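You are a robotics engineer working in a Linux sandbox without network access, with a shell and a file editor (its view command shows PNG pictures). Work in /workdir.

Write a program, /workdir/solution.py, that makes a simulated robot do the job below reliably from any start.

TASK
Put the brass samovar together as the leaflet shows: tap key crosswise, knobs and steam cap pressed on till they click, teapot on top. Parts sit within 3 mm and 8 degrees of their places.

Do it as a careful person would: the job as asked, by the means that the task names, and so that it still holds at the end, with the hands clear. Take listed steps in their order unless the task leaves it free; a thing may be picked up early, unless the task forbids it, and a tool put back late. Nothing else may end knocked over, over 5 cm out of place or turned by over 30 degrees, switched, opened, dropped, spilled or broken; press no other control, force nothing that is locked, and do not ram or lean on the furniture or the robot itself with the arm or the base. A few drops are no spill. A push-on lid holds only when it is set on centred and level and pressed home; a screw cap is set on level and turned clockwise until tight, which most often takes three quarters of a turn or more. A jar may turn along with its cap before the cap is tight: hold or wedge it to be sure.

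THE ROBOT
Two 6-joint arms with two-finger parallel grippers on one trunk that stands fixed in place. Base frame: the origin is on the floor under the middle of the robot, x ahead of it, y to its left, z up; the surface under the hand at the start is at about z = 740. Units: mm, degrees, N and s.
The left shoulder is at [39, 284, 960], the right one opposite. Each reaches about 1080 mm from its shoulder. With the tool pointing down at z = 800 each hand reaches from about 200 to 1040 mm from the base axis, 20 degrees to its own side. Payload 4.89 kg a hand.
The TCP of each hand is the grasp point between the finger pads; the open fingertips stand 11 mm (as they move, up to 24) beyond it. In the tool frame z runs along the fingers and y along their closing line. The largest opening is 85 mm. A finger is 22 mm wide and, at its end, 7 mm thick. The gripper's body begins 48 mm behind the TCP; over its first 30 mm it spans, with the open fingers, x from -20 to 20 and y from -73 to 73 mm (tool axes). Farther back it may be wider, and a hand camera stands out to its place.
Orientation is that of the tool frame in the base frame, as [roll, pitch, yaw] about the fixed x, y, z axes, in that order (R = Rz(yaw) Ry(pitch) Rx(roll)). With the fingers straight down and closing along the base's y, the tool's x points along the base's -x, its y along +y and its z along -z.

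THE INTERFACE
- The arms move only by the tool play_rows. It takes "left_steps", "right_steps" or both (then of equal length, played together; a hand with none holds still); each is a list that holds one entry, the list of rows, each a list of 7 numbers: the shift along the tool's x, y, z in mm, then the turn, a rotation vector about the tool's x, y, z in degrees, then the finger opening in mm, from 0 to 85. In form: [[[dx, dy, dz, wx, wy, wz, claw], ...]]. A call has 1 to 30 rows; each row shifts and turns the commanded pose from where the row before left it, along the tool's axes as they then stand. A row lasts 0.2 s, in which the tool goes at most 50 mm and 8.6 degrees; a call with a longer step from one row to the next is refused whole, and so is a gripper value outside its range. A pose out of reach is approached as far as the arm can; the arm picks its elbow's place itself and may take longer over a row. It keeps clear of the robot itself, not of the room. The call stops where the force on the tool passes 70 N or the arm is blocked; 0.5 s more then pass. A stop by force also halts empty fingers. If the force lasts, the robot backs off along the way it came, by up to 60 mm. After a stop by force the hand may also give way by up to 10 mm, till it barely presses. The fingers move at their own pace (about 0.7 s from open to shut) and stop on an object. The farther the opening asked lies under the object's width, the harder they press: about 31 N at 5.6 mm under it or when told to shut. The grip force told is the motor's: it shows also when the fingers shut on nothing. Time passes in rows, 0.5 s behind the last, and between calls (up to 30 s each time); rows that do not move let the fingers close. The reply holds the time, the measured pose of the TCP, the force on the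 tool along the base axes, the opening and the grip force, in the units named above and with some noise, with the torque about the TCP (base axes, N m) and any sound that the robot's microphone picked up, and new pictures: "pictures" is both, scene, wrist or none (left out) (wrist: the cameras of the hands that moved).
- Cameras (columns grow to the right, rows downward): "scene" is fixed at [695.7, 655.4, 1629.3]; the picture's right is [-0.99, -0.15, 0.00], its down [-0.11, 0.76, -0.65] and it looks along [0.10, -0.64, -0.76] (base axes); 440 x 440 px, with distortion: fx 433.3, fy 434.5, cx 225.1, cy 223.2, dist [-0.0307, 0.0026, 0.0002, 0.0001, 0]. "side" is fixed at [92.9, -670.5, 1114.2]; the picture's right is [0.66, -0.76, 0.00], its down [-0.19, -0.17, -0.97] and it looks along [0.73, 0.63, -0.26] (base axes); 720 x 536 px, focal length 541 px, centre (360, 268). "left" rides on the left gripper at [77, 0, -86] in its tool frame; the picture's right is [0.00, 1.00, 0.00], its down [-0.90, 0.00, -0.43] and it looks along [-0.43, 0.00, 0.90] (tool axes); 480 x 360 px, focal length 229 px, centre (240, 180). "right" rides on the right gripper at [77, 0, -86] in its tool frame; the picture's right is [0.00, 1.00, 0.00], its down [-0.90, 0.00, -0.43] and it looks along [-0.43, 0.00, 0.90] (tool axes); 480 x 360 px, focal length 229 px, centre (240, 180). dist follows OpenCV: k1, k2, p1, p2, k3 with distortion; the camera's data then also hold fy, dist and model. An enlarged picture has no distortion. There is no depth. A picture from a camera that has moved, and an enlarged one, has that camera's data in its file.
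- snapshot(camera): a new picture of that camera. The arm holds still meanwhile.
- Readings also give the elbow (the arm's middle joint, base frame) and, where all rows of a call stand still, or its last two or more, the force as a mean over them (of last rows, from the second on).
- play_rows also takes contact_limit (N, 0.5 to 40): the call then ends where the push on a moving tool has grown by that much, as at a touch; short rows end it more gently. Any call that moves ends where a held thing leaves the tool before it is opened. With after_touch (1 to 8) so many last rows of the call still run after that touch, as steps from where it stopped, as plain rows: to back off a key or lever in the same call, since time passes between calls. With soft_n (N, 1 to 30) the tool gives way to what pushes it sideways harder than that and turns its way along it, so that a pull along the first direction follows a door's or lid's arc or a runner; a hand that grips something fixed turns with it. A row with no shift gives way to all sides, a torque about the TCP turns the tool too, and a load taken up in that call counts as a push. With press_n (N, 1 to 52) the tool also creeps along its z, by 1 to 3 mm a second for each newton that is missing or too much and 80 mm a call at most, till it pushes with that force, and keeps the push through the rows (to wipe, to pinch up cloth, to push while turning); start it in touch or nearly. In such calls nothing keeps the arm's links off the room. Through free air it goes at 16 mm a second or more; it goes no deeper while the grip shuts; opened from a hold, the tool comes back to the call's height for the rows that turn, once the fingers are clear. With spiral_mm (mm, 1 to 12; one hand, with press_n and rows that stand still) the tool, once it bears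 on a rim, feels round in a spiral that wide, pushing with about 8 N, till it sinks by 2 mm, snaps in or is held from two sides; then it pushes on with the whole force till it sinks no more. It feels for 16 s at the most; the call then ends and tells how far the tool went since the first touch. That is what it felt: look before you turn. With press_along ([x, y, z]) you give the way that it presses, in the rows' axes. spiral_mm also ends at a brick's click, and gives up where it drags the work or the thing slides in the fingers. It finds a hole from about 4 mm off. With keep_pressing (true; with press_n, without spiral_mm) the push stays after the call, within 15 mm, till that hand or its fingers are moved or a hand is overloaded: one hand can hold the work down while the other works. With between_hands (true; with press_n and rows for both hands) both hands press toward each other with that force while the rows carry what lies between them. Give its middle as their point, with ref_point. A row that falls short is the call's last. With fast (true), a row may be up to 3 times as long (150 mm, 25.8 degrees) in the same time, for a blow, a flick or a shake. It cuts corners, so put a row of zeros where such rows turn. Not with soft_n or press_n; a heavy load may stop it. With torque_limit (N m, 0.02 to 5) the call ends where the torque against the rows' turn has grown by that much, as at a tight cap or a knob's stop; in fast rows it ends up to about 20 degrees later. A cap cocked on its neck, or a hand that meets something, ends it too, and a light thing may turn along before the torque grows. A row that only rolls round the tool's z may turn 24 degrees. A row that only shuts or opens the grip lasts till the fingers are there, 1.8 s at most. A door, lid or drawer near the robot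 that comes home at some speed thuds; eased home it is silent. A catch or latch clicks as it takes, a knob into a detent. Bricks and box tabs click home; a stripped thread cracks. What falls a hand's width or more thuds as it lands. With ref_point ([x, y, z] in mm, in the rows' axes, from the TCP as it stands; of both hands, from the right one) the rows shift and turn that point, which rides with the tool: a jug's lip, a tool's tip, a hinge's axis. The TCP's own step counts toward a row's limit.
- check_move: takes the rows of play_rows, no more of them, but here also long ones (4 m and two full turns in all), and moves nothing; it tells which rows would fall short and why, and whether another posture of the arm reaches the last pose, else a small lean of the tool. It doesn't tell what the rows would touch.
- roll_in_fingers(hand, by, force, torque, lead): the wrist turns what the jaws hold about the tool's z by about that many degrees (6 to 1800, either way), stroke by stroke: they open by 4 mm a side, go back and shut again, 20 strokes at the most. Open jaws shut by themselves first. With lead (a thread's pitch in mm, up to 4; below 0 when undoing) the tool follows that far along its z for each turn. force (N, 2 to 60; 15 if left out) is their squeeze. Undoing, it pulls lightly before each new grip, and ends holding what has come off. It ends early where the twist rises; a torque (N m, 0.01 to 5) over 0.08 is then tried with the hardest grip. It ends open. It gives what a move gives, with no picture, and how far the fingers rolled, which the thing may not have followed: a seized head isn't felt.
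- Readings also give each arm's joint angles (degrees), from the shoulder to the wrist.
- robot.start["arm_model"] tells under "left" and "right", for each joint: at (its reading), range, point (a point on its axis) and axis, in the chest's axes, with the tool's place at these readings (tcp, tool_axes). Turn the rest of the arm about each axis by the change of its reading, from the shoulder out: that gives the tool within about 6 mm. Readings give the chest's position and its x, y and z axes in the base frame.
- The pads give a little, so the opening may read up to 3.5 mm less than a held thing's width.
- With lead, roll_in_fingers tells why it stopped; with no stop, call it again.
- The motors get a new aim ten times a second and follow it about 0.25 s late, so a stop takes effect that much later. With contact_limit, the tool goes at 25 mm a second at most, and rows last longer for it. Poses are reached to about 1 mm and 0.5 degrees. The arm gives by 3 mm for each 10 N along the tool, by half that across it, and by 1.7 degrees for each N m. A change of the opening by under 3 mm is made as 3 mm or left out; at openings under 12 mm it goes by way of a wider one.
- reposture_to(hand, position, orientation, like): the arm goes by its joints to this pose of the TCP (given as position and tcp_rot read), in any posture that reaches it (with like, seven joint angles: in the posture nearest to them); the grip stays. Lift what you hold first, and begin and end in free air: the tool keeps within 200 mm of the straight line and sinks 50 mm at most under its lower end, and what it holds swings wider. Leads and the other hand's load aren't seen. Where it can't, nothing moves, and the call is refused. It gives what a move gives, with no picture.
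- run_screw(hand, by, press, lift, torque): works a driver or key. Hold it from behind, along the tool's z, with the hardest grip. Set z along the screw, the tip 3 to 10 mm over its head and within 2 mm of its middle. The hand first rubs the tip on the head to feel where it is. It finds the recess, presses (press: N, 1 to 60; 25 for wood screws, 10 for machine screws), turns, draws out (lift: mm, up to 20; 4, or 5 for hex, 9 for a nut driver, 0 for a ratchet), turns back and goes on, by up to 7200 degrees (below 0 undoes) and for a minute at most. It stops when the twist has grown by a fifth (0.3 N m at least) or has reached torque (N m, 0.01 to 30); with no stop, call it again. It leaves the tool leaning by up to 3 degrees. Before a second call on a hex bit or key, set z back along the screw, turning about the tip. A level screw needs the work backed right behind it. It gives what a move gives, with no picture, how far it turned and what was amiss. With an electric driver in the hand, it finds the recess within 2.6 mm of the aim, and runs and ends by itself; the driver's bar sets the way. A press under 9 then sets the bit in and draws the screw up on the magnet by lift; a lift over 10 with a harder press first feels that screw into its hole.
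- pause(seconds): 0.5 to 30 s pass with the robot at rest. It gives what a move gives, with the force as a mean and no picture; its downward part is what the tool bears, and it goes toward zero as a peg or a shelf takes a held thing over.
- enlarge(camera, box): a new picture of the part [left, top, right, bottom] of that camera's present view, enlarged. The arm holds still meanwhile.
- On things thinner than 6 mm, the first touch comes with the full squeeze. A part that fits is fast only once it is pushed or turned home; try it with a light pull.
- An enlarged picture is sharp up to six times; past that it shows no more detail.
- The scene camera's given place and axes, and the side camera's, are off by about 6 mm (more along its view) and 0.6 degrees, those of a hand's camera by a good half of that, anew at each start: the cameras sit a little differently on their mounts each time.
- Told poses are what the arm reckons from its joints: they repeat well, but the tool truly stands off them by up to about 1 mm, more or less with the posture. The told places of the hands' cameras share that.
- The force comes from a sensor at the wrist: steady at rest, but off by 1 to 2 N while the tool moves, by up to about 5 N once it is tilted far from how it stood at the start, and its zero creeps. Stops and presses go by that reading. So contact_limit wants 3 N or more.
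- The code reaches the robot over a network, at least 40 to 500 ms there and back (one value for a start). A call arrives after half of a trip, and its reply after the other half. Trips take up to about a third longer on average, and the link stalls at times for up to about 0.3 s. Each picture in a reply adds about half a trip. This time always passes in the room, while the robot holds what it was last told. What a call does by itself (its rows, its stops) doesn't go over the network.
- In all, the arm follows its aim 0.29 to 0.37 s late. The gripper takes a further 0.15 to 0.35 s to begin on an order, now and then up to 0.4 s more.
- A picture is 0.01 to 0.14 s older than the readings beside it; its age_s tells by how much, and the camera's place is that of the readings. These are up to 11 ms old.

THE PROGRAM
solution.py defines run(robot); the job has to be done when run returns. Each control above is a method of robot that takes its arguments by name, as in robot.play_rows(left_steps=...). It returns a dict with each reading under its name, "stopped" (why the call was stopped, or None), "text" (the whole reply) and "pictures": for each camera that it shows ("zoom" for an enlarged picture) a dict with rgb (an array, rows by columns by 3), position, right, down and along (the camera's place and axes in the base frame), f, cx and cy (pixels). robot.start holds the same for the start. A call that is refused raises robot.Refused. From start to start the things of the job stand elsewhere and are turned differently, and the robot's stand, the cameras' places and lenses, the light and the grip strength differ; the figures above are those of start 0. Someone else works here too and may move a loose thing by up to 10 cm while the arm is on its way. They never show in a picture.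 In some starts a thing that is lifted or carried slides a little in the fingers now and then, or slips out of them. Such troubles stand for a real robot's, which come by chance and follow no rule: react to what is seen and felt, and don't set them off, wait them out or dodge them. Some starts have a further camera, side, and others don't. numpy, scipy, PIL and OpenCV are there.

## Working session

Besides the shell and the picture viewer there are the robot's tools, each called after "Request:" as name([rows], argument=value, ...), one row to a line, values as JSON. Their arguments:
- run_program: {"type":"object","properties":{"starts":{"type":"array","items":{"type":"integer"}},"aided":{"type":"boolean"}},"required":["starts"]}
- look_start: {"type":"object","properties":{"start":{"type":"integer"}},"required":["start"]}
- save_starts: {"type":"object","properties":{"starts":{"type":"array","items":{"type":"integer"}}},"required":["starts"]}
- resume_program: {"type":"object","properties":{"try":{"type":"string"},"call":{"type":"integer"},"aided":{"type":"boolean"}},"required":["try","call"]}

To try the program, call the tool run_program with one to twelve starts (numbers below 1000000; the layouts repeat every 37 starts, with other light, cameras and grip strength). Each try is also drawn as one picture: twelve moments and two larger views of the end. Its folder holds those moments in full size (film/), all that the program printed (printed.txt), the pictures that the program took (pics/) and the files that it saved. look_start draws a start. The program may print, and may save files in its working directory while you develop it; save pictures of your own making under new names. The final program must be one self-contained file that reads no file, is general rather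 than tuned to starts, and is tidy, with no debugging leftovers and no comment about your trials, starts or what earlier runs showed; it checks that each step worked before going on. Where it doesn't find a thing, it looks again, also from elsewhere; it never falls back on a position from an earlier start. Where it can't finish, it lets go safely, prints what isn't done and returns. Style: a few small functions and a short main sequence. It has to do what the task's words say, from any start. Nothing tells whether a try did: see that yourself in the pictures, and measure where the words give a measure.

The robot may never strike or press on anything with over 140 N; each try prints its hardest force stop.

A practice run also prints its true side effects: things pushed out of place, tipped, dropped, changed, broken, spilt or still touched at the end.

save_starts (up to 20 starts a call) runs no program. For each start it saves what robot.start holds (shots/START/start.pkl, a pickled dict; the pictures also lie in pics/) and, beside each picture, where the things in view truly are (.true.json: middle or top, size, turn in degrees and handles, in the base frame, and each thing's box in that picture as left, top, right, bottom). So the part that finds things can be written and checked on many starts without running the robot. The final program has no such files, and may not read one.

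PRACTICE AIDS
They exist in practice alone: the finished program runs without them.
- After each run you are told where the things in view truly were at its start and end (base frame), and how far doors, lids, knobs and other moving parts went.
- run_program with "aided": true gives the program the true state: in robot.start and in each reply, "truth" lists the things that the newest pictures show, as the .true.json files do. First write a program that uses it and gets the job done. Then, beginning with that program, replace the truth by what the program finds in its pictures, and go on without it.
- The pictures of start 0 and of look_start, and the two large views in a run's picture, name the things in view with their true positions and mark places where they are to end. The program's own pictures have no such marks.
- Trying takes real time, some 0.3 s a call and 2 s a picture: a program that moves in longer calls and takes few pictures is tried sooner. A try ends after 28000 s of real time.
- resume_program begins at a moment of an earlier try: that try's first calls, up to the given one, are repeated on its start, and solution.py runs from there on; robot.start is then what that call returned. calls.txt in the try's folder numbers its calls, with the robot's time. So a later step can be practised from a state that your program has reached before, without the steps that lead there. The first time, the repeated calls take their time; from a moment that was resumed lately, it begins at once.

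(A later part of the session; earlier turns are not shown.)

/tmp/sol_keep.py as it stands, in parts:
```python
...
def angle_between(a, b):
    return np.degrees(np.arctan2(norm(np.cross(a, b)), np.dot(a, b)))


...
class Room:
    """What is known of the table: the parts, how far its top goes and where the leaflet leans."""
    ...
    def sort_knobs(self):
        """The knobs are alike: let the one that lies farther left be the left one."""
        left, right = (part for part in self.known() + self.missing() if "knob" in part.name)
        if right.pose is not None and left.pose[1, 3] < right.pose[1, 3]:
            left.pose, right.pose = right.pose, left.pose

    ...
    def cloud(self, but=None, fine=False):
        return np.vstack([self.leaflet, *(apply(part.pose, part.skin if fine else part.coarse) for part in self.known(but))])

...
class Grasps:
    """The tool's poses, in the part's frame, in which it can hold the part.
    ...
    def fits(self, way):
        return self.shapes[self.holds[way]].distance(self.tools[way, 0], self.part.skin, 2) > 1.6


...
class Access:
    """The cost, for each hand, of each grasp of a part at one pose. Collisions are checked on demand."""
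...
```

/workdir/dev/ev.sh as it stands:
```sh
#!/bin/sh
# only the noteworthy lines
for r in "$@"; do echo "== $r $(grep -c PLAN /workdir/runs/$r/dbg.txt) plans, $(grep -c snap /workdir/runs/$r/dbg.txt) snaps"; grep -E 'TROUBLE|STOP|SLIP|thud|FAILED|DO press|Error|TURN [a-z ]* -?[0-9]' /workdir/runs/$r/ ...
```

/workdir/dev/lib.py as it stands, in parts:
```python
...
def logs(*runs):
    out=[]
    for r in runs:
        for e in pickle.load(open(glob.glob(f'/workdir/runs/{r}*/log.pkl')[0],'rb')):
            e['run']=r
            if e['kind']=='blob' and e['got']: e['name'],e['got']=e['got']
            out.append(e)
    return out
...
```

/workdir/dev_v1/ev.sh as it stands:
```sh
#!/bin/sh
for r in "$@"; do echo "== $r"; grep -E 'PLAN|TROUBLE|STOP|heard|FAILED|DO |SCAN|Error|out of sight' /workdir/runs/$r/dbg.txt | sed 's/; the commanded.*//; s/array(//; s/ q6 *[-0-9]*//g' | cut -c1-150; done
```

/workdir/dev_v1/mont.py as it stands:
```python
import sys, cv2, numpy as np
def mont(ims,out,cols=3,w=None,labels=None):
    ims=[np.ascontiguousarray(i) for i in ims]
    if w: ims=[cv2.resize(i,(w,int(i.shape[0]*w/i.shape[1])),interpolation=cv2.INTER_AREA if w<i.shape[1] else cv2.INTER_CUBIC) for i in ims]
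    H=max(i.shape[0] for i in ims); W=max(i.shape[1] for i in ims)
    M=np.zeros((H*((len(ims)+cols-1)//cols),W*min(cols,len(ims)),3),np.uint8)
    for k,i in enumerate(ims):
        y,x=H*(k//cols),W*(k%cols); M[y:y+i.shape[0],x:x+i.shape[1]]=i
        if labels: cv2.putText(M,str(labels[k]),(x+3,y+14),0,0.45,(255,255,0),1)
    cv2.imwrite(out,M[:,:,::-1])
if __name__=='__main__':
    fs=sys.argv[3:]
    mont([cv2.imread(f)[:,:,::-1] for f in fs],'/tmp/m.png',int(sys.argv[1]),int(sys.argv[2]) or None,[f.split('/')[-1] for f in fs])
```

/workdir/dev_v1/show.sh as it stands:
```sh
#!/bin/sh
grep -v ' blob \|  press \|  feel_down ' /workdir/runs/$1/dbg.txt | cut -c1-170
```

Request:
run_program(starts=[37,38,39,40,4,45,46,47,48,49,50,51])

```text
start 37: the program ran to its end; ended at 613 s after 222 calls; force stops 0; side effects: none; picture: runs/026_start37/film.png
truly, at the start (base frame, mm): fire grate middle [833.0, 65.0, 755.0], turned 27.0 degrees; samovar urn middle [908.0, 328.0, 824.0], turned 173.0 degrees; tap key middle [961.0, 39.0, 768.0], turned 58.0 degrees; samovar lid middle [943.0, -240.0, 753.0], turned 20.0 degrees; samovar crown middle [789.0, -356.0, 756.0], turned 8.0 degrees; small teapot middle [949.0, -401.0, 773.0], turned -150.0 degrees; small teapot lid middle [735.0, 313.0, 755.0], turned 77.0 degrees; lid knob middle [812.0, -151.0, 751.0], turned -128.0 degrees; lid knob middle [746.0, -268.0, 751.0], turned -176.0 degrees; steam cap middle [668.0, -45.0, 748.0], turned 137.0 degrees; key block middle [705.0, 180.0, 753.0], turned -90.0 degrees; samovar stand middle [870.0, -50.0, 767.0], turned -90.0 degrees
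truly, at the end (base frame, mm): fire grate middle [870.0, -51.0, 785.0], turned 17.0 degrees; samovar urn middle [842.0, -51.0, 865.0], turned -89.0 degrees; tap key middle [781.0, -51.0, 848.0], turned 91.0 degrees; samovar lid middle [871.0, -49.0, 918.0], turned -90.0 degrees; samovar crown middle [871.0, -50.0, 951.0], turned 79.0 degrees; small teapot middle [845.0, -271.0, 774.0], turned -170.0 degrees; small teapot lid middle [735.0, 313.0, 755.0], turned 77.0 degrees; lid knob middle [870.0, -1.0, 931.0], turned 115.0 degrees; lid knob middle [871.0, -97.0, 931.0], turned -130.0 degrees; steam cap middle [919.0, -49.0, 928.0], turned -173.0 degrees
Stopped, because gave up on the teapot: no hand can bring the teapot to its place. Not in place: teapot, teapot lid.

start 38: the program ran to its end; ended at 280 s after 122 calls; force stops 0; side effects: none; picture: runs/026_start38/film.png
truly, at the start (base frame, mm): fire grate middle [759.0, -9.0, 755.0], turned -71.0 degrees; samovar urn middle [1021.0, 175.0, 824.0], turned 90.0 degrees; tap key middle [720.0, 216.0, 748.0], turned 88.0 degrees; samovar lid middle [856.0, -213.0, 753.0], turned -95.0 degrees; samovar crown middle [714.0, -331.0, 756.0], turned 161.0 degrees; small teapot middle [853.0, -467.0, 773.0], turned 179.0 degrees; small teapot lid middle [669.0, 349.0, 755.0], turned 68.0 degrees; lid knob middle [747.0, -77.0, 751.0], turned 98.0 degrees; lid knob middle [993.0, 15.0, 751.0], turned -53.0 degrees; steam cap middle [755.0, -150.0, 748.0], turned 68.0 degrees; key block middle [796.0, 241.0, 753.0], turned -94.0 degrees
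truly, at the end (base frame, mm): fire grate middle [870.0, -50.0, 785.0], turned -91.0 degrees; samovar urn middle [841.0, -51.0, 865.0], turned -90.0 degrees; tap key middle [720.0, 216.0, 748.0], turned 88.0 degrees; samovar lid middle [856.0, -213.0, 753.0], turned -95.0 degrees; samovar crown middle [714.0, -331.0, 756.0], turned 161.0 degrees; small teapot middle [853.0, -467.0, 773.0], turned 179.0 degrees; small teapot lid middle [669.0, 349.0, 755.0], turned 68.0 degrees; lid knob middle [820.0, -337.0, 751.0], turned 90.0 degrees; lid knob middle [702.0, -100.0, 751.0], turned -150.0 degrees; steam cap middle [755.0, -150.0, 748.0], turned 68.0 degrees
Stopped, because gave up on the tap key: no hand can bring the tap key to its place. Not in place: tap key, lid, left knob, right knob, steam cap, crown, teapot, teapot lid.

start 39: the program ran to its end; ended at 601 s after 260 calls; force stops 0; side effects: none; picture: runs/026_start39/film.png
truly, at the start (base frame, mm): fire grate middle [719.0, -3.0, 755.0], turned 82.0 degrees; samovar urn middle [953.0, 237.0, 824.0], turned -129.0 degrees; tap key middle [799.0, 419.0, 768.0], turned -85.0 degrees; samovar lid middle [803.0, -242.0, 753.0], turned -83.0 degrees; samovar crown middle [766.0, -459.0, 756.0], turned -62.0 degrees; small teapot middle [917.0, -508.0, 773.0], turned -62.0 degrees; small teapot lid middle [707.0, 295.0, 755.0], turned 62.0 degrees; lid knob middle [827.0, -370.0, 751.0], turned -93.0 degrees; lid knob middle [700.0, -363.0, 751.0], turned 134.0 degrees; steam cap middle [948.0, -161.0, 748.0], turned 23.0 degrees; key block middle [705.0, 180.0, 753.0], turned -90.0 degrees; samovar stand middle [870.0, -50.0, 767.0], turned -90.0 degrees
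truly, at the end (base frame, mm): fire grate middle [869.0, -50.0, 785.0], turned 62.0 degrees; samovar urn middle [841.0, -51.0, 865.0], turned -90.0 degrees; tap key middle [780.0, -52.0, 848.0], turned -90.0 degrees; samovar lid middle [870.0, -51.0, 918.0], turned -89.0 degrees; samovar crown middle [870.0, -51.0, 951.0], turned 59.0 degrees; small teapot middle [870.0, -49.0, 986.0], turned -89.0 degrees; small teapot lid middle [870.0, -50.0, 1027.0], turned 33.0 degrees; lid knob middle [871.0, -99.0, 931.0], turned -130.0 degrees; lid knob middle [870.0, -3.0, 931.0], turned 142.0 degrees; steam cap middle [918.0, -51.0, 928.0], turned -179.0 degrees

start 40: the program ran to its end; ended at 615 s after 242 calls; force stops 0; side effects: none; picture: runs/026_start40/film.png
truly, at the start (base frame, mm): fire grate middle [830.0, 561.0, 755.0], turned 18.0 degrees; samovar urn middle [888.0, 298.0, 824.0], turned 89.0 degrees; tap key middle [707.0, 107.0, 768.0], turned 161.0 degrees; samovar lid middle [832.0, -48.0, 753.0], turned 94.0 degrees; samovar crown middle [731.0, -270.0, 756.0], turned 104.0 degrees; small teapot middle [897.0, -348.0, 773.0], turned 77.0 degrees; small teapot lid middle [680.0, 40.0, 755.0], turned 21.0 degrees; lid knob middle [716.0, -97.0, 751.0], turned 19.0 degrees; lid knob middle [647.0, -78.0, 751.0], turned -132.0 degrees; steam cap middle [816.0, -147.0, 748.0], turned -67.0 degrees; key block middle [655.0, 330.0, 753.0], turned -90.0 degrees; samovar stand middle [820.0, 100.0, 767.0], turned -90.0 degrees
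truly, at the end (base frame, mm): fire grate middle [820.0, 100.0, 785.0], turned -103.0 degrees; samovar urn middle [791.0, 100.0, 865.0], turned -90.0 degrees; tap key middle [729.0, 100.0, 848.0], turned -90.0 degrees; samovar lid middle [820.0, 100.0, 918.0], turned -91.0 degrees; samovar crown middle [820.0, 100.0, 951.0], turned 135.0 degrees; small teapot middle [818.0, 100.0, 986.0], turned -91.0 degrees; small teapot lid middle [817.0, 100.0, 1027.0], turned 0.0 degrees; lid knob middle [820.0, 52.0, 931.0], turned -110.0 degrees; lid knob middle [821.0, 148.0, 931.0], turned 139.0 degrees; steam cap middle [868.0, 100.0, 928.0], turned 157.0 degrees; key block middle [655.0, 330.0, 753.0], turned -90.0 degrees

start 4: the program ran to its end; ended at 478 s after 226 calls; force stops 0; side effects: sv vent on the floor; picture: runs/026_start4/film.png
truly, at the start (base frame, mm): fire grate middle [935.0, 6.0, 755.0], turned 55.0 degrees; samovar urn middle [841.0, 343.0, 824.0], turned 179.0 degrees; tap key middle [759.0, 503.0, 768.0], turned 37.0 degrees; samovar lid middle [878.0, -141.0, 753.0], turned 16.0 degrees; samovar crown middle [649.0, -271.0, 756.0], turned -140.0 degrees; small teapot middle [834.0, -311.0, 773.0], turned 87.0 degrees; small teapot lid middle [635.0, 482.0, 755.0], turned 133.0 degrees; lid knob middle [625.0, 131.0, 751.0], turned -97.0 degrees; lid knob middle [778.0, -20.0, 751.0], turned -127.0 degrees; steam cap middle [616.0, -38.0, 748.0], turned -176.0 degrees; key block middle [655.0, 330.0, 753.0], turned -90.0 degrees; samovar stand middle [820.0, 100.0, 767.0], turned -90.0 degrees
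truly, at the end (base frame, mm): fire grate middle [820.0, 100.0, 785.0], turned 55.0 degrees; samovar urn middle [791.0, 100.0, 865.0], turned -90.0 degrees; tap key middle [730.0, 100.0, 848.0], turned -90.0 degrees; samovar lid middle [820.0, 100.0, 918.0], turned -90.0 degrees; samovar crown middle [649.0, -271.0, 756.0], turned -140.0 degrees; small teapot middle [834.0, -311.0, 773.0], turned 87.0 degrees; small teapot lid middle [635.0, 482.0, 755.0], turned 133.0 degrees; lid knob middle [820.0, 148.0, 931.0], turned 136.0 degrees; lid knob middle [820.0, 52.0, 931.0], turned -147.0 degrees; steam cap middle [478.0, 22.0, 9.0], turned 107.0 degrees; key block middle [655.0, 330.0, 753.0], turned -90.0 degrees
Stopped, because the steam cap is nowhere to be seen. Not in place: steam cap, crown, teapot, teapot lid.

start 45: the program ran to its end; ended at 667 s after 254 calls; force stops 0; side effects: none; picture: runs/026_start45/film.png
truly, at the start (base frame, mm): fire grate middle [690.0, -8.0, 755.0], turned 108.0 degrees; samovar urn middle [900.0, 363.0, 824.0], turned 128.0 degrees; tap key middle [843.0, 179.0, 768.0], turned -124.0 degrees; samovar lid middle [832.0, -113.0, 753.0], turned -139.0 degrees; samovar crown middle [669.0, -230.0, 756.0], turned -89.0 degrees; small teapot middle [857.0, -404.0, 773.0], turned 63.0 degrees; small teapot lid middle [673.0, 446.0, 755.0], turned 36.0 degrees; lid knob middle [654.0, -136.0, 751.0], turned 42.0 degrees; lid knob middle [728.0, -317.0, 751.0], turned 17.0 degrees; steam cap middle [705.0, -86.0, 748.0], turned 49.0 degrees; key block middle [655.0, 280.0, 753.0], turned -90.0 degrees; samovar stand middle [820.0, 50.0, 767.0], turned -90.0 degrees
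truly, at the end (base frame, mm): fire grate middle [820.0, 49.0, 785.0], turned 128.0 degrees; samovar urn middle [793.0, 49.0, 865.0], turned -90.0 degrees; tap key middle [731.0, 49.0, 848.0], turned -90.0 degrees; samovar lid middle [821.0, 50.0, 918.0], turned -90.0 degrees; samovar crown middle [822.0, 49.0, 951.0], turned -68.0 degrees; small teapot middle [822.0, 51.0, 986.0], turned -90.0 degrees; small teapot lid middle [822.0, 51.0, 1027.0], turned -115.0 degrees; lid knob middle [821.0, 98.0, 931.0], turned 140.0 degrees; lid knob middle [821.0, 2.0, 931.0], turned -112.0 degrees; steam cap middle [869.0, 50.0, 928.0], turned 135.0 degrees; key block middle [655.0, 280.0, 753.0], turned -90.0 degrees

start 46: the program ran to its end; ended at 167 s after 86 calls; force stops 0; side effects: none; picture: runs/026_start46/film.png
truly, at the start (base frame, mm): fire grate middle [597.0, -155.0, 755.0], turned 136.0 degrees; samovar urn middle [842.0, 352.0, 824.0], turned 124.0 degrees; tap key middle [948.0, 41.0, 768.0], turned 145.0 degrees; samovar lid middle [891.0, -162.0, 753.0], turned 121.0 degrees; samovar crown middle [687.0, -372.0, 756.0], turned 132.0 degrees; small teapot middle [854.0, -479.0, 773.0], turned -152.0 degrees; small teapot lid middle [697.0, 136.0, 755.0], turned -65.0 degrees; lid knob middle [897.0, -301.0, 751.0], turned -106.0 degrees; lid knob middle [757.0, -170.0, 751.0], turned 45.0 degrees; steam cap middle [679.0, -93.0, 748.0], turned -43.0 degrees; key block middle [655.0, 230.0, 753.0], turned -90.0 degrees; samovar stand middle [820.0, 0.0, 767.0], turned -90.0 degrees
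truly, at the end (base frame, mm): fire grate middle [820.0, -1.0, 785.0], turned -4.0 degrees; samovar urn middle [791.0, -2.0, 865.0], turned -90.0 degrees; tap key middle [815.0, -219.0, 748.0], turned -157.0 degrees; samovar lid middle [891.0, -162.0, 753.0], turned 121.0 degrees; samovar crown middle [687.0, -372.0, 756.0], turned 132.0 degrees; small teapot middle [854.0, -479.0, 773.0], turned -152.0 degrees; small teapot lid middle [697.0, 136.0, 755.0], turned -65.0 degrees; lid knob middle [897.0, -301.0, 751.0], turned -106.0 degrees; lid knob middle [757.0, -170.0, 751.0], turned 45.0 degrees; steam cap middle [679.0, -93.0, 748.0], turned -43.0 degrees
Stopped, because gave up on the tap key: no hand can bring the tap key to its place. Not in place: tap key, lid, left knob, right knob, steam cap, crown, teapot, teapot lid.

start 47: the program ran to its end; ended at 632 s after 254 calls; force stops 0; side effects: none; picture: runs/026_start47/film.png
truly, at the start (base frame, mm): fire grate middle [664.0, 61.0, 755.0], turned 35.0 degrees; samovar urn middle [861.0, 295.0, 824.0], turned 73.0 degrees; tap key middle [940.0, -23.0, 768.0], turned 85.0 degrees; samovar lid middle [852.0, -210.0, 753.0], turned -119.0 degrees; samovar crown middle [660.0, -397.0, 756.0], turned -166.0 degrees; small teapot middle [847.0, -407.0, 773.0], turned -150.0 degrees; small teapot lid middle [736.0, 462.0, 755.0], turned 11.0 degrees; lid knob middle [676.0, -224.0, 751.0], turned 105.0 degrees; lid knob middle [694.0, -47.0, 751.0], turned 112.0 degrees; steam cap middle [688.0, -288.0, 748.0], turned 112.0 degrees; key block middle [655.0, 230.0, 753.0], turned -90.0 degrees; samovar stand middle [820.0, 0.0, 767.0], turned -90.0 degrees
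truly, at the end (base frame, mm): fire grate middle [820.0, 0.0, 785.0], turned 56.0 degrees; samovar urn middle [792.0, 0.0, 865.0], turned -90.0 degrees; tap key middle [730.0, 0.0, 848.0], turned 90.0 degrees; samovar lid middle [820.0, 0.0, 918.0], turned -90.0 degrees; samovar crown middle [820.0, -1.0, 951.0], turned -6.0 degrees; small teapot middle [821.0, 0.0, 986.0], turned -91.0 degrees; small teapot lid middle [820.0, 0.0, 1027.0], turned -140.0 degrees; lid knob middle [820.0, -48.0, 931.0], turned -127.0 degrees; lid knob middle [820.0, 48.0, 931.0], turned 151.0 degrees; steam cap middle [868.0, -1.0, 928.0], turned -5.0 degrees

start 48: the program ran to its end; ended at 637 s after 261 calls; force stops 0; side effects: none; picture: runs/026_start48/film.png
truly, at the start (base frame, mm): fire grate middle [969.0, 58.0, 755.0], turned 116.0 degrees; samovar urn middle [976.0, 382.0, 824.0], turned -156.0 degrees; tap key middle [626.0, 141.0, 768.0], turned -158.0 degrees; samovar lid middle [852.0, -111.0, 753.0], turned 89.0 degrees; samovar crown middle [686.0, -212.0, 756.0], turned -78.0 degrees; small teapot middle [871.0, -311.0, 773.0], turned 101.0 degrees; small teapot lid middle [709.0, 358.0, 755.0], turned -154.0 degrees; lid knob middle [890.0, 152.0, 751.0], turned -2.0 degrees; lid knob middle [619.0, 21.0, 751.0], turned 82.0 degrees; steam cap middle [682.0, -422.0, 748.0], turned -159.0 degrees; key block middle [655.0, 280.0, 753.0], turned -90.0 degrees
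truly, at the end (base frame, mm): fire grate middle [820.0, 51.0, 785.0], turned 125.0 degrees; samovar urn middle [791.0, 49.0, 865.0], turned -90.0 degrees; tap key middle [729.0, 50.0, 848.0], turned -90.0 degrees; samovar lid middle [818.0, 50.0, 918.0], turned -90.0 degrees; samovar crown middle [820.0, 49.0, 951.0], turned -58.0 degrees; small teapot middle [819.0, 49.0, 986.0], turned -91.0 degrees; small teapot lid middle [819.0, 49.0, 1027.0], turned 75.0 degrees; lid knob middle [818.0, 98.0, 931.0], turned 137.0 degrees; lid knob middle [818.0, 2.0, 931.0], turned -135.0 degrees; steam cap middle [866.0, 50.0, 928.0], turned 152.0 degrees; key block middle [655.0, 280.0, 753.0], turned -90.0 degrees

start 49: the program ran to its end; ended at 1010 s after 406 calls; force stops 0; side effects: none; picture: runs/026_start49/film.png
truly, at the start (base frame, mm): fire grate middle [736.0, 79.0, 755.0], turned 178.0 degrees; samovar urn middle [936.0, 269.0, 824.0], turned -159.0 degrees; tap key middle [846.0, 96.0, 768.0], turned -77.0 degrees; samovar lid middle [966.0, -172.0, 753.0], turned -144.0 degrees; samovar crown middle [811.0, -316.0, 756.0], turned 120.0 degrees; small teapot middle [982.0, -397.0, 773.0], turned -23.0 degrees; small teapot lid middle [749.0, 386.0, 755.0], turned 30.0 degrees; lid knob middle [666.0, -276.0, 751.0], turned 149.0 degrees; lid knob middle [810.0, -214.0, 751.0], turned -67.0 degrees; steam cap middle [814.0, -126.0, 748.0], turned -127.0 degrees; key block middle [705.0, 230.0, 753.0], turned -90.0 degrees; samovar stand middle [870.0, 0.0, 767.0], turned -90.0 degrees
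truly, at the end (base frame, mm): fire grate middle [870.0, 0.0, 785.0], turned -180.0 degrees; samovar urn middle [843.0, -1.0, 865.0], turned -90.0 degrees; tap key middle [782.0, -1.0, 848.0], turned -89.0 degrees; samovar lid middle [870.0, -1.0, 918.0], turned -90.0 degrees; samovar crown middle [872.0, 0.0, 951.0], turned 110.0 degrees; small teapot middle [872.0, 1.0, 986.0], turned -90.0 degrees; small teapot lid middle [871.0, 1.0, 1027.0], turned 100.0 degrees; lid knob middle [871.0, -49.0, 931.0], turned -143.0 degrees; lid knob middle [870.0, 47.0, 931.0], turned 120.0 degrees; steam cap middle [918.0, -1.0, 928.0], turned -127.0 degrees

start 50: the program ran to its end; ended at 709 s after 257 calls; force stops 0; side effects: none; picture: runs/026_start50/film.png
truly, at the start (base frame, mm): fire grate middle [627.0, 7.0, 755.0], turned 34.0 degrees; samovar urn middle [1014.0, 243.0, 824.0], turned 177.0 degrees; tap key middle [717.0, 48.0, 768.0], turned 131.0 degrees; samovar lid middle [877.0, -143.0, 753.0], turned 179.0 degrees; samovar crown middle [667.0, -371.0, 756.0], turned -17.0 degrees; small teapot middle [879.0, -448.0, 773.0], turned -150.0 degrees; small teapot lid middle [735.0, 184.0, 755.0], turned -150.0 degrees; lid knob middle [757.0, -150.0, 751.0], turned -176.0 degrees; lid knob middle [933.0, -246.0, 751.0], turned 95.0 degrees; steam cap middle [781.0, -92.0, 748.0], turned -142.0 degrees; key block middle [655.0, 230.0, 753.0], turned -90.0 degrees; samovar stand middle [820.0, 0.0, 767.0], turned -90.0 degrees
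truly, at the end (base frame, mm): fire grate middle [820.0, 0.0, 785.0], turned -56.0 degrees; samovar urn middle [793.0, 0.0, 865.0], turned -90.0 degrees; tap key middle [731.0, 0.0, 848.0], turned 90.0 degrees; samovar lid middle [821.0, 0.0, 918.0], turned -90.0 degrees; samovar crown middle [822.0, 1.0, 951.0], turned 134.0 degrees; small teapot middle [822.0, 1.0, 986.0], turned -90.0 degrees; small teapot lid middle [821.0, 0.0, 1027.0], turned 139.0 degrees; lid knob middle [821.0, 48.0, 931.0], turned 127.0 degrees; lid knob middle [821.0, -48.0, 931.0], turned -131.0 degrees; steam cap middle [869.0, 0.0, 928.0], turned -21.0 degrees

start 51: the program ran to its end; ended at 612 s after 256 calls; force stops 0; side effects: none; picture: runs/026_start51/film.png
truly, at the start (base frame, mm): fire grate middle [979.0, 143.0, 755.0], turned 100.0 degrees; samovar urn middle [879.0, 377.0, 824.0], turned 86.0 degrees; tap key middle [694.0, 35.0, 768.0], turned 55.0 degrees; samovar lid middle [851.0, -138.0, 753.0], turned 11.0 degrees; samovar crown middle [662.0, -281.0, 756.0], turned 180.0 degrees; small teapot middle [799.0, -322.0, 773.0], turned 20.0 degrees; small teapot lid middle [721.0, 149.0, 755.0], turned 178.0 degrees; lid knob middle [703.0, 84.0, 751.0], turned -165.0 degrees; lid knob middle [645.0, -30.0, 751.0], turned -99.0 degrees; steam cap middle [660.0, -127.0, 748.0], turned 38.0 degrees; key block middle [655.0, 280.0, 753.0], turned -90.0 degrees; samovar stand middle [820.0, 50.0, 767.0], turned -90.0 degrees
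truly, at the end (base frame, mm): fire grate middle [819.0, 49.0, 785.0], turned 90.0 degrees; samovar urn middle [792.0, 49.0, 865.0], turned -90.0 degrees; tap key middle [730.0, 49.0, 848.0], turned 90.0 degrees; samovar lid middle [821.0, 49.0, 918.0], turned -90.0 degrees; samovar crown middle [821.0, 49.0, 951.0], turned -160.0 degrees; small teapot middle [821.0, 50.0, 986.0], turned -90.0 degrees; small teapot lid middle [821.0, 49.0, 1027.0], turned -121.0 degrees; lid knob middle [821.0, 97.0, 931.0], turned 113.0 degrees; lid knob middle [821.0, 1.0, 931.0], turned -143.0 degrees; steam cap middle [869.0, 49.0, 928.0], turned 105.0 degrees; key block middle [655.0, 280.0, 753.0], turned -90.0 degrees
```

```bash
cd /workdir/dev; for s in 37 38 39 40 4 45 46 47 48 49 50 51; do ./ev.sh 026_start$s | uniq -f2 ; done
```

```text
== 026_start37 12 plans, 3 snaps
   19 #13   TURN urn 136
   38 #26   TURN lid -88
   38 #33   TURN teapot 108
  581 #213     SLIP at [ 866.3 -256.6  933.6]  in row 12 (right hand): the h []
  587 #216 TROUBLE in move : the part slipped out of the right hand
  592 #220 TROUBLE in move : no hand can bring the teapot to its place
== 026_start38 5 plans, 0 snaps
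   36 #28   TURN lid 24
  266 #120 TROUBLE in move : no hand can bring the tap key to its place
== 026_start39 13 plans, 3 snaps
   17 #16   TURN urn 180
   31 #23   TURN lid -28
  457 #201 DO press_home
== 026_start40 14 plans, 3 snaps
   16 #20   TURN lid 140
  359 #149   look table steam cap sup 0.44 0.44 0.43 d [-1.6 -0.8 -0.3] [ 0.1  0.2 -5.8] at [ 818.5 -152.2  748.2] FAILED
  359 #149 TROUBLE in move : the steam cap is not where it should be
  391 #159 TROUBLE in move : the fingers missed the steam cap
== 026_start4 9 plans, 2 snaps
   16 #20   TURN lid -128
  168 #80   look table lid sup 0.06 0.07 0.08 d [ 3.7 -5.5 -0.4] [-0.  -0.  -0.3] at [ 884.4 -149.6  736.9] FAILED
  168 #80 TROUBLE in move : the lid is not where it should be
  174 #84   TURN lid -92
  389 #160     SLIP at [680.9 128.3 891. ]  in row 14 (left hand): the he ['heard: thud']
  390 #161     move z 891.2 to go [-0.2  0.  -0.2] F [ 0.4 -0.2 -0.2] gap 0.0  ['heard: thud, thud']
  394 #163 TROUBLE in move : the part slipped out of the left hand
== 026_start45 13 plans, 3 snaps
   17 #17   TURN lid 100
== 026_start46 3 plans, 0 snaps
   16 #15   TURN lid -116
  102 #63     SLIP at [ 770.8 -215.6  810.1]  in row 17 (right hand): the h []
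  107 #66 TROUBLE in move : the part slipped out of the right hand
  153 #84 TROUBLE in move : no hand can bring the tap key to its place
== 026_start47 13 plans, 3 snaps
   31 #25   TURN lid -8
== 026_start48 15 plans, 3 snaps
   16 #19   TURN urn 180
   73 #44 TROUBLE in move : the fingers missed the grate
   98 #54     SLIP at [919.7  61.8 831.1]  in row 8 (left hand): the hel []
  103 #57 TROUBLE in move : the part slipped out of the left hand
  307 #134 TROUBLE in move : the left knob has moved
== 026_start49 20 plans, 3 snaps
   18 #18   TURN urn 180
  448 #177 DO press_home
  448 #177 TROUBLE in press_home : no fingertip can get at the steam cap
  448 #177 TROUBLE in move : no fingertip can get at the steam cap
  499 #199 DO press_home
  499 #199 TROUBLE in press_home : no fingertip can get at the steam cap
  499 #199 TROUBLE in move : no fingertip can get at the steam cap
  550 #221 DO press_home
  550 #221 TROUBLE in press_home : no fingertip can get at the steam cap
  550 #221 TROUBLE in move : no fingertip can get at the steam cap
  602 #243 DO press_home
  602 #243 TROUBLE in press_home : no fingertip can get at the steam cap
  602 #243 TROUBLE in move : no fingertip can get at the steam cap
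  653 #266 DO press_home
  653 #266 TROUBLE in press_home : no fingertip can get at the steam cap
  653 #266 TROUBLE in move : no fingertip can get at the steam cap
  704 #288 DO press_home
  704 #288 TROUBLE in press_home : no fingertip can get at the steam cap
  704 #288 TROUBLE in move : no fingertip can get at the steam cap
  757 #311 DO press_home
  757 #311 TROUBLE in press_home : no fingertip can get at the steam cap
  757 #311 TROUBLE in move : no fingertip can get at the steam cap
  818 #336 DO press_home
  818 #336 TROUBLE in press_home : no fingertip can get at the steam cap
  818 #336 TROUBLE in move : no fingertip can get at the steam cap
== 026_start50 14 plans, 3 snaps
   17 #20   TURN lid -80
== 026_start51 14 plans, 3 snaps
   16 #19   TURN lid 180
```

```bash
cd /workdir/dev && ./show.sh 026_start37 | tail -14; grep blob ../runs/026_start37/dbg.txt | tail -2; echo; ./show.sh 026_start38 | tail -8; grep 'blob.*tap key' ../runs/026_start38/dbg.txt;  echo; ./show.sh 026_start46 | tail -22;  grep 'blob.*tap key' ../runs/026_start46/dbg.txt; cat tplan.py lib.py; cd ../runs; python ../dev/mont.py 3 480 $(ls 026_start37/f*.jpg | tail -1) 026_start38/f0$(grep 'blob.*tap key' 026_start38/dbg.txt | sed 's/.*#\([0-9]*\).*/\1/' | head -1).jpg  $(ls 026_start46/f*.jpg | tail -1)
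```

```text
  587 #216 TROUBLE in move : the part slipped out of the right hand
  592 #217 SCAN right [ 649.7 -339.8 1109.9] missing 1
  592 #220   look table teapot sup 0.69 0.70 0.65 d [-0.1 -0.2  0.3] [-1.9 -6.  -3.7] at [ 839.  -299.9  759.3] 
  592 #220   look table teapot sup 0.69 0.69 0.69 d [-0. -0.  0.] [-0.1  0.  -0. ] at [ 839.  -299.9  759.4] 
  592 #220 TROUBLE in move : no hand can bring the teapot to its place
  592 #220 TROUBLE in move : no hand can bring the teapot to its place
  592 #220 TROUBLE in move : no hand can bring the teapot to its place
  592 #220 TROUBLE in move : no hand can bring the teapot to its place
  592 #220 TROUBLE in move : no hand can bring the teapot to its place
  592 #220 TROUBLE in move : no hand can bring the teapot to its place
  592 #220 TROUBLE in move : no hand can bring the teapot to its place
  592 #220 TROUBLE in move : no hand can bring the teapot to its place
  592 #220 TROUBLE in move : no hand can bring the teapot to its place
  613 #222 END
   38 #32   blob [1033.8 -436.9] ('teapot', '[ 950.4 -402.9  773.1]', 'tilt 0 yaw -88') 0.70 0.68 0.68
  592 #219   blob [ 860.9 -269.4] ('teapot', '[ 844.4 -271.5  775.3]', 'tilt 59 yaw 16') 0.63 0.64 0.32 0.38 0.44 0.36 0.36 0.39 0.36

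  266 #120 TROUBLE in move : no hand can bring the tap key to its place
  266 #120 TROUBLE in move : no hand can bring the tap key to its place
  266 #120 TROUBLE in move : no hand can bring the tap key to its place
  266 #120 TROUBLE in move : no hand can bring the tap key to its place
  266 #120 TROUBLE in move : no hand can bring the tap key to its place
  266 #120 TROUBLE in move : no hand can bring the tap key to its place
  266 #120 TROUBLE in move : no hand can bring the tap key to its place
  280 #122 END
   17 #16   blob [706.8 214.8] ('tap key', '[720.7 215.5 747.5]', 'tilt 101 yaw -91') 0.74

  107 #66 TROUBLE in move : the part slipped out of the right hand
  112 #67 SCAN right [ 649.2 -340.1 1110.5] missing 1
  112 #69 PLAN urn left w 44.8 SEAT az154 tilt10 q6 -28 sp50 -> az-60 tilt10 q6 139 sp34 0.3s
  122 #72   look table urn sup 0.83 0.83 0.83 d [-0.5  0.2 -0.3] [-0.  -0.  -0.1] at [818.6 336.1 740.1] 
  122 #72   look table urn sup 0.83 0.83 0.83 d [ 0. -0. -0.] [-0. -0.  0.] at [818.6 336.1 740.1] 
  131 #74     lower z 903.2 to go [ 0.7  0.3 -0.5] F [ 0.8 -0.2 -0.1] gap 59.2  
  142 #78   look hand  urn sup 0.80 0.80 0.80 d [ 0.1  0.2 -0.2] [ 0.2  0.3 -0.1] at [818.2  -1.7 817.8] 
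  142 #79   look seat  stand out of sight
  149 #81     lower z 944.6 to go [ 0.5  0.4 -9. ] F [ 0.6 -0.6 -4.4] gap 45.6 touch 
  153 #84   look put   urn sup 0.85 0.85 0.85 d [-0.1  0.3  0.2] [0.1 0.  0.3] at [820.   -0.7 781.2] 
  153 #84   look put   urn sup 0.85 0.85 0.85 d [-0.  0.  0.] [ 0.  0. -0.] at [819.9  -0.7 781.2] 
  153 #84 TROUBLE in move : no hand can bring the tap key to its place
  153 #84 TROUBLE in move : no hand can bring the tap key to its place
  153 #84 TROUBLE in move : no hand can bring the tap key to its place
  153 #84 TROUBLE in move : no hand can bring the tap key to its place
  153 #84 TROUBLE in move : no hand can bring the tap key to its place
  153 #84 TROUBLE in move : no hand can bring the tap key to its place
  153 #84 TROUBLE in move : no hand can bring the tap key to its place
  153 #84 TROUBLE in move : no hand can bring the tap key to its place
  153 #84 TROUBLE in move : no hand can bring the tap key to its place
  153 #84 TROUBLE in move : no hand can bring the tap key to its place
  167 #86 END
   16 #16   blob [970.   24.2] ('tap key', '[950.5  40.  767.5]', 'tilt 0 yaw -36') 0.81 0.77 0.51 0.53 0.37 0.27 0.23 0.20 0.23
  112 #69   blob [ 816.1 -199.9] ('tap key', '[ 816.7 -218.2  747.4]', 'tilt 101 yaw 23') 0.72 0.73 0.42 0.38
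from lib import *
class FakeArm:
    def __init__(s,side): s.side=side; s.aim=s.home=shift(480,SIGN[side]*450,1120)@DOWN; s.gap=s.opening=85
def describe(side,T):
    z=T[:3,2]; q,sp,_=posture(side,T)
    return 'az%4.0f tilt%3.0f q6%5.0f sp%3.0f'%(np.degrees(np.arctan2(z[1],z[0])),angle_between(z,-Z),q[5],sp)
def layout(s):
    room=Room(); P={p.name:p for p in room.parts}
    for t in things(s):
        n=NAMES[t['name']]
        p=P[n] if n!='knob' else P['left knob'] if P['left knob'].pose is None else P['right knob']
        p.pose=truth_pose(t,p)
    if P['stand'].pose is None: P['stand'].pose=shift(870,100 if s==16 else 0,740)@turn(-90*Z)
    a,b=P['left knob'],P['right knob']
    if a.pose is not None and b.pose is not None and a.pose[1,3]<b.pose[1,3]: a.pose,b.pose=b.pose,a.pose
    room.spots=np.array([(x,y,740.) for x in range(680,1000,20) for y in range(-480,481,20)])
    return room
def trial(room,verbose=True):
    arms={k:FakeArm(k) for k in SIGN}; bad=0
    todo=[(p,True) for p in room.parts[2:3]]+[(p,False) for p in room.parts[4:]]+[(p,True) for p in room.parts[3:]]
    for p,real in todo:
        if not real and (p.pose is None or not hemmed_in(room,p,room.parts[3])): continue
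        if p.pose is None: p.pose=p.base.pose@p.seat; continue
        for leg in range(5):
            t=time.time(); seat=p.base.pose@p.seat if real else None
            try: side,g,w,goal=plan(room,p,seat); final=goal is seat
            except Trouble as e: print('   FAIL',e,p.pose[:3,3],p.pose[:3,2],p.base.pose[:3,3]); bad+=1; break
            t1=time.time()-t; a=arms[side]; arms[[k for k in SIGN if k!=side][0]].aim=arms[[k for k in SIGN if k!=side][0]].home
            up=shift(z=HOVER); a.gap=85
            r1=next(routes(side,a.aim,up@p.pose@g,Shape(gripper(85)),room.cloud(),HIGH),None); a.aim=up@p.pose@g; a.gap=a.opening=w
            load=[Block(-p.box.half,p.box.half,inv(g)@p.box.frame)]
            sh=loaded(p,inv(g),w); hr=lambda q: sh.headroom(q,posture(side,q)[2]); r2=min(itertools.islice(routes(side,shift(z=20)@p.pose@g,shift(z=p.entry*final+18)@goal@g,sh,room.cloud(p),LOW),13),key=lambda q:hr(q).sum(),default=None); a.aim=up@goal@g; a.opening=85
            c=apply(inv(g),[0,0,(p.holds[0][0]+p.holds[0][1])/2])
            if verbose or not final or r1 is None or r2 is None: print('  %-10s %-5s %s w%2.0f d%4.1f e%3.0f | %s | %s | %s %s  %.1fs %.1fs'%(p.name,side,'seat' if final else 'ASIDE' if not real else 'REST' if goal[2,2]>.9 else 'LIE ',w,finger_tip(w)-c[2],c[0],describe(side,p.pose@g),describe(side,goal@g),r1 if r1 is None else len(r1),r2 if r2 is None else ''.join(str(min(9,int(h/20))) for h in hr(r2)),t1,time.time()-t-t1),flush=True)
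            p.pose=goal
            if final or not real: break
        if real: p.pose=p.base.pose@p.seat
if __name__=='__main__':
    for s in map(int,sys.argv[1:]):
        room=layout(s); print(s,room.parts[0].pose[:2,3]); trial(room,len(sys.argv)<4)
import sys,pickle,time,json,glob; sys.path.insert(0,'/workdir/dev')
from mont import mont
for f in ('p1_geom.py','p1_parts.py','p2_fit.py','p3_find.py','p4_arm.py','p5_plan.py'): exec(compile(open('/workdir/dev/'+f).read(),f,'exec'))
np.set_printoptions(precision=2,suppress=True,linewidth=170)
NAMES={'fire grate':'grate','samovar urn':'urn','tap key':'tap key','samovar lid':'lid','samovar crown':'crown','small teapot':'teapot','small teapot lid':'teapot lid','lid knob':'knob','steam cap':'steam cap','key block':'key block','samovar stand':'stand'}
def truth_pose(t,part):
    n=NAMES[t['name']]; c=t['centre']
    if t['tilt']<45:
        yaw=-90 if n=='stand' else t['yaw']+180*(n=='teapot')
        return shift(c[0],c[1],t['foot_top_z'][0])@turn(yaw*Z)@shift(0,29*(n=='urn'))
    return shift(*c[:2])@turn((t['yaw']+180+180*(n=='knob'))*Z)@part.resting(*part.lies[0],360)[0]
def things(s):
    T={}
    for f in glob.glob(f'/workdir/shots/{s}/pics/*.true.json'):
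        for t in json.load(open(f))['things']:
            if t['name'] in NAMES: T[t['name']+str(t['centre'])]=t
    return list(T.values())
def draw(view,solids,pose,others=(),s=1,im=None):
    im=cv2.resize(view.rgb,None,fx=s,fy=s,interpolation=cv2.INTER_CUBIC) if im is None else im
    try: P=Probes(view,solids,pose,others)
    except Trouble: return im
    o,w=P.match(np.zeros(len(P.pixels)),1.5)
    for p,k in zip(P.pixels,w):
        cv2.circle(im,tuple(np.rint(((p+.5)*s-.5)*8).astype(int)),6,(0,255,255) if k>.3 else (255,0,255),-1,cv2.LINE_AA,3)
    return im
def unpack(d):
    v=View(dict(rgb=d['rgb'],f=d['f'],cx=d['c'][0]+.5,cy=d['c'][1]+.5),d['tool'],inv(d['tool'])@d['camera'],d['gap'] or 85); return v
def logs(*runs):
    out=[]
    for r in runs:
        for e in pickle.load(open(glob.glob(f'/workdir/runs/{r}*/log.pkl')[0],'rb')):
            e['run']=r
            if e['kind']=='blob' and e['got']: e['name'],e['got']=e['got']
            out.append(e)
    return out
def rectify(v,pose,xr,zr,s,step=10):
    xs=np.arange(xr[0],xr[1],1/s); zs=np.arange(zr[1],zr[0],-1/s)
    g=np.stack(np.broadcast_arrays(xs[None],0,zs[:,None]),-1)
    im=sample(v.rgb,v.project(apply(pose,g))).copy()
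    for x in range(-100,101,step):
        for z in range(0,200,step): cv2.circle(im,(int((x-xr[0])*s),int((zr[1]-z)*s)),1,(255,255,255) if x and z%50 else (255,0,0),-1)
    return im
```

View /tmp/m.png

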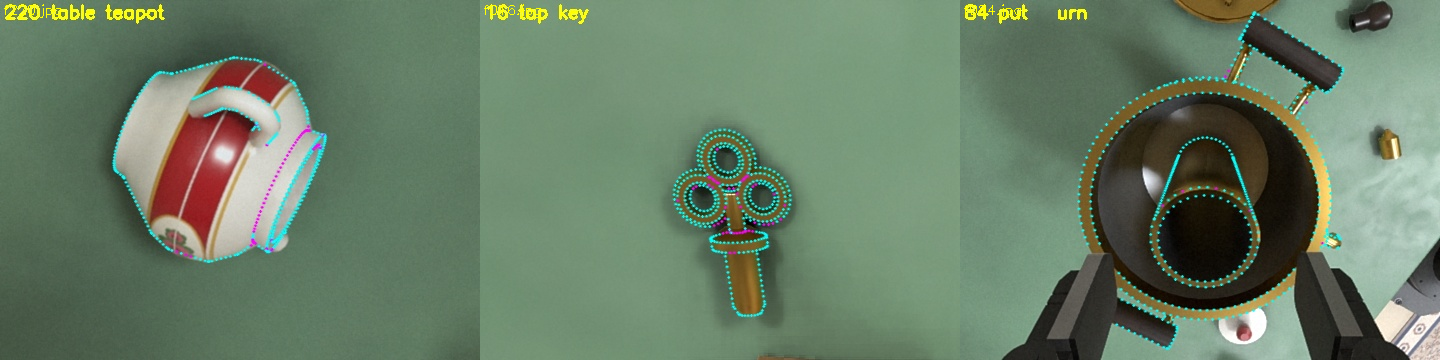

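```bash
cd /workdir/dev && cat > state.py <<'EOF'
from lib import *
from tplan import describe
def room_of(run, n=1e9):
    room=Room(); P={p.name:p for p in room.parts}
    for e in logs(run):
        if e['n']>n: break
        if e['kind']=='chart':
            room.leaflet,room.spots=e['leaflet'],e['spots']
            for k,p in e['others']: P[k].pose=p
            room.sort_knobs()
        elif e['kind'] in('blob',) and e['got'] is not None and len(room.spots): P[e['name']].pose=e['got']
        elif e['kind'] in('table','put  ','seat ') and len(room.spots):
            for k,p in e['others']:
                if 'knob' not in k and e['kind']!='seat ': P[k].pose=p
            ks=[p for k,p in e['others'] if 'knob' in k]
            if len(ks)==2 and e['kind']!='seat ': P['left knob'].pose,P['right knob'].pose=ks
            P[e['name']].pose=e['got']
    return room,P
EOF
cat > /tmp/t1.py <<'EOF'
import sys; sys.path.insert(0,'/workdir/dev')
from state import *
for run,name in ('026_start38','tap key'),('026_start46','tap key'),('026_start37','teapot'):
    room,P=room_of(run); part=P[name]; print(run,name,part.pose)
    g=Grasps(part); cloud=room.cloud(part,fine=True)
    a=Access(g,part.pose,cloud); e=Access(g,part.place,cloud,3.5)
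    for nm,x in ('start',a),('end',e):
        ok=np.isfinite(x.costs.min(-1)); print(nm,ok.sum(1),[sum(g.fits(w) for w in np.nonzero(o)[0]) for o in ok])
    both=np.isfinite(a.costs.min(-1)+e.costs.min(-1)); print('both',both.sum(1))
    if name=='tap key':
        for w in np.nonzero(np.isfinite(a.costs.min(-1)).any(0))[0]:
            T=g.tools[w,0]; print('  way',w,'hold',g.holds[w],'fits',g.fits(w),'lean %.0f'%angle_between(T[:3,2],-Z),T[:3,3], a.costs[:,w].min(-1), e.costs[:,w].min(-1))
EOF
OMP_NUM_THREADS=1 python /tmp/t1.py 2>&1 | cut -c1-150 | head -90
```

```text
026_start38 tap key [[ -0.01  -0.18  -0.98 747.9 ]
 [ -0.99   0.13  -0.01 215.99]
 [  0.13   0.97  -0.18 752.48]
 [  0.     0.     0.     1.  ]]
start [0 0] [0, 0]
end [496 495] [np.int64(469), np.int64(468)]
both [0 0]
026_start46 tap key [[   0.92    0.08    0.39  805.76]
 [   0.4    -0.17   -0.9  -193.27]
 [  -0.01    0.98   -0.19  752.58]
 [   0.      0.      0.      1.  ]]
start [ 6 38] [np.int64(6), np.int64(38)]
end [496 496] [np.int64(469), np.int64(469)]
both [0 6]
  way 10 hold 0 fits True lean 150 [ 0.   17.17 22.07] [3.9  3.86] [inf inf]
  way 22 hold 0 fits True lean 140 [ 0.   19.29 25.26] [3.25 3.1 ] [inf inf]
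  way 34 hold 0 fits True lean 130 [ 0.   20.83 28.77] [2.77 2.45] [inf inf]
  way 46 hold 0 fits True lean 120 [ 0.   21.73 32.49] [ inf 1.94] [inf inf]
  way 56 hold 0 fits True lean 110 [ 0.   20.98 35.61] [ inf 2.02] [inf inf]
  way 58 hold 0 fits True lean 110 [ 0.   21.98 36.31] [ inf 1.59] [inf inf]
  way 63 hold 0 fits True lean 100 [ 0.   19.48 32.37] [inf 1.7] [inf inf]
  way 66 hold 0 fits True lean 100 [ 0.   20.08 35.81] [ inf 1.72] [inf inf]
  way 67 hold 0 fits True lean 100 [ 0.   18.87 28.92] [ inf 1.68] [inf inf]
  way 68 hold 0 fits True lean 100 [ 0.   20.69 39.26] [ inf 1.75] [inf inf]
  way 69 hold 0 fits True lean 100 [ 0.   18.26 25.47] [ inf 1.66] [inf inf]
  way 70 hold 0 fits True lean 100 [ 0.   21.55 40.12] [ inf 1.47] [inf inf]
  way 71 hold 0 fits True lean 100 [ 0.   18.78 24.37] [ inf 1.41] [inf inf]
  way 81 hold 0 fits True lean 90 [ 0.   19.78 28.8 ] [ inf 2.11] [inf inf]
  way 83 hold 0 fits True lean 90 [ 0.   20.48 27.8 ] [ inf 1.64] [inf inf]
  way 95 hold 0 fits True lean 80 [ 0.   21.55 31.48] [ inf 2.01] [inf inf]
  way 107 hold 0 fits True lean 70 [ 0.   21.98 35.29] [inf 2.5] [5.16 5.25]
  way 119 hold 0 fits True lean 60 [ 0.   21.73 39.11] [inf 3.1] [3.59 3.64]
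  way 238 hold 0 fits True lean 40 [ -0.   -19.29  46.34] [ inf 4.38] [1.35 1.35]
  way 250 hold 0 fits True lean 50 [ -0.   -20.83  42.83] [ inf 3.74] [1.85 1.85]
  way 262 hold 0 fits True lean 60 [ -0.   -21.73  39.11] [inf 3.1] [2.46 2.45]
  way 274 hold 0 fits True lean 70 [ -0.   -21.98  35.29] [inf 2.5] [3.17 3.17]
  way 286 hold 0 fits True lean 80 [ -0.   -21.55  31.48] [ inf 2.01] [inf inf]
  way 296 hold 0 fits True lean 90 [ -0.   -19.78  28.8 ] [ inf 2.11] [inf inf]
  way 298 hold 0 fits True lean 90 [ -0.   -20.48  27.8 ] [ inf 1.64] [inf inf]
  way 303 hold 0 fits True lean 100 [ -0.   -19.48  32.37] [inf 1.7] [inf inf]
  way 306 hold 0 fits True lean 100 [ -0.   -18.87  28.92] [ inf 1.68] [inf inf]
  way 307 hold 0 fits True lean 100 [ -0.   -20.08  35.81] [ inf 1.72] [inf inf]
  way 308 hold 0 fits True lean 100 [ -0.   -18.26  25.47] [ inf 1.66] [inf inf]
  way 309 hold 0 fits True lean 100 [ -0.   -20.69  39.26] [ inf 1.75] [inf inf]
  way 310 hold 0 fits True lean 100 [ -0.   -18.78  24.37] [ inf 1.41] [inf inf]
  way 311 hold 0 fits True lean 100 [ -0.   -21.55  40.12] [ inf 1.47] [inf inf]
  way 321 hold 0 fits True lean 110 [ -0.   -20.98  35.61] [ inf 2.02] [inf inf]
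  way 323 hold 0 fits True lean 110 [ -0.   -21.98  36.31] [ inf 1.59] [inf inf]
  way 335 hold 0 fits True lean 120 [ -0.   -21.73  32.49] [ inf 1.94] [inf inf]
  way 347 hold 0 fits True lean 130 [ -0.   -20.83  28.77] [2.77 2.45] [inf inf]
  way 359 hold 0 fits True lean 140 [ -0.   -19.29  25.26] [3.16 3.1 ] [inf inf]
  way 371 hold 0 fits True lean 150 [ -0.   -17.17  22.07] [3.73 3.86] [inf inf]
026_start37 teapot [[   0.85   -0.51    0.15  838.95]
 [   0.15    0.49    0.86 -299.92]
 [  -0.51   -0.7     0.49  759.37]
 [   0.      0.      0.      1.  ]]
start [  0 298] [0, np.int64(86)]
end [348 720] [np.int64(50), np.int64(192)]
both [0 0]
```

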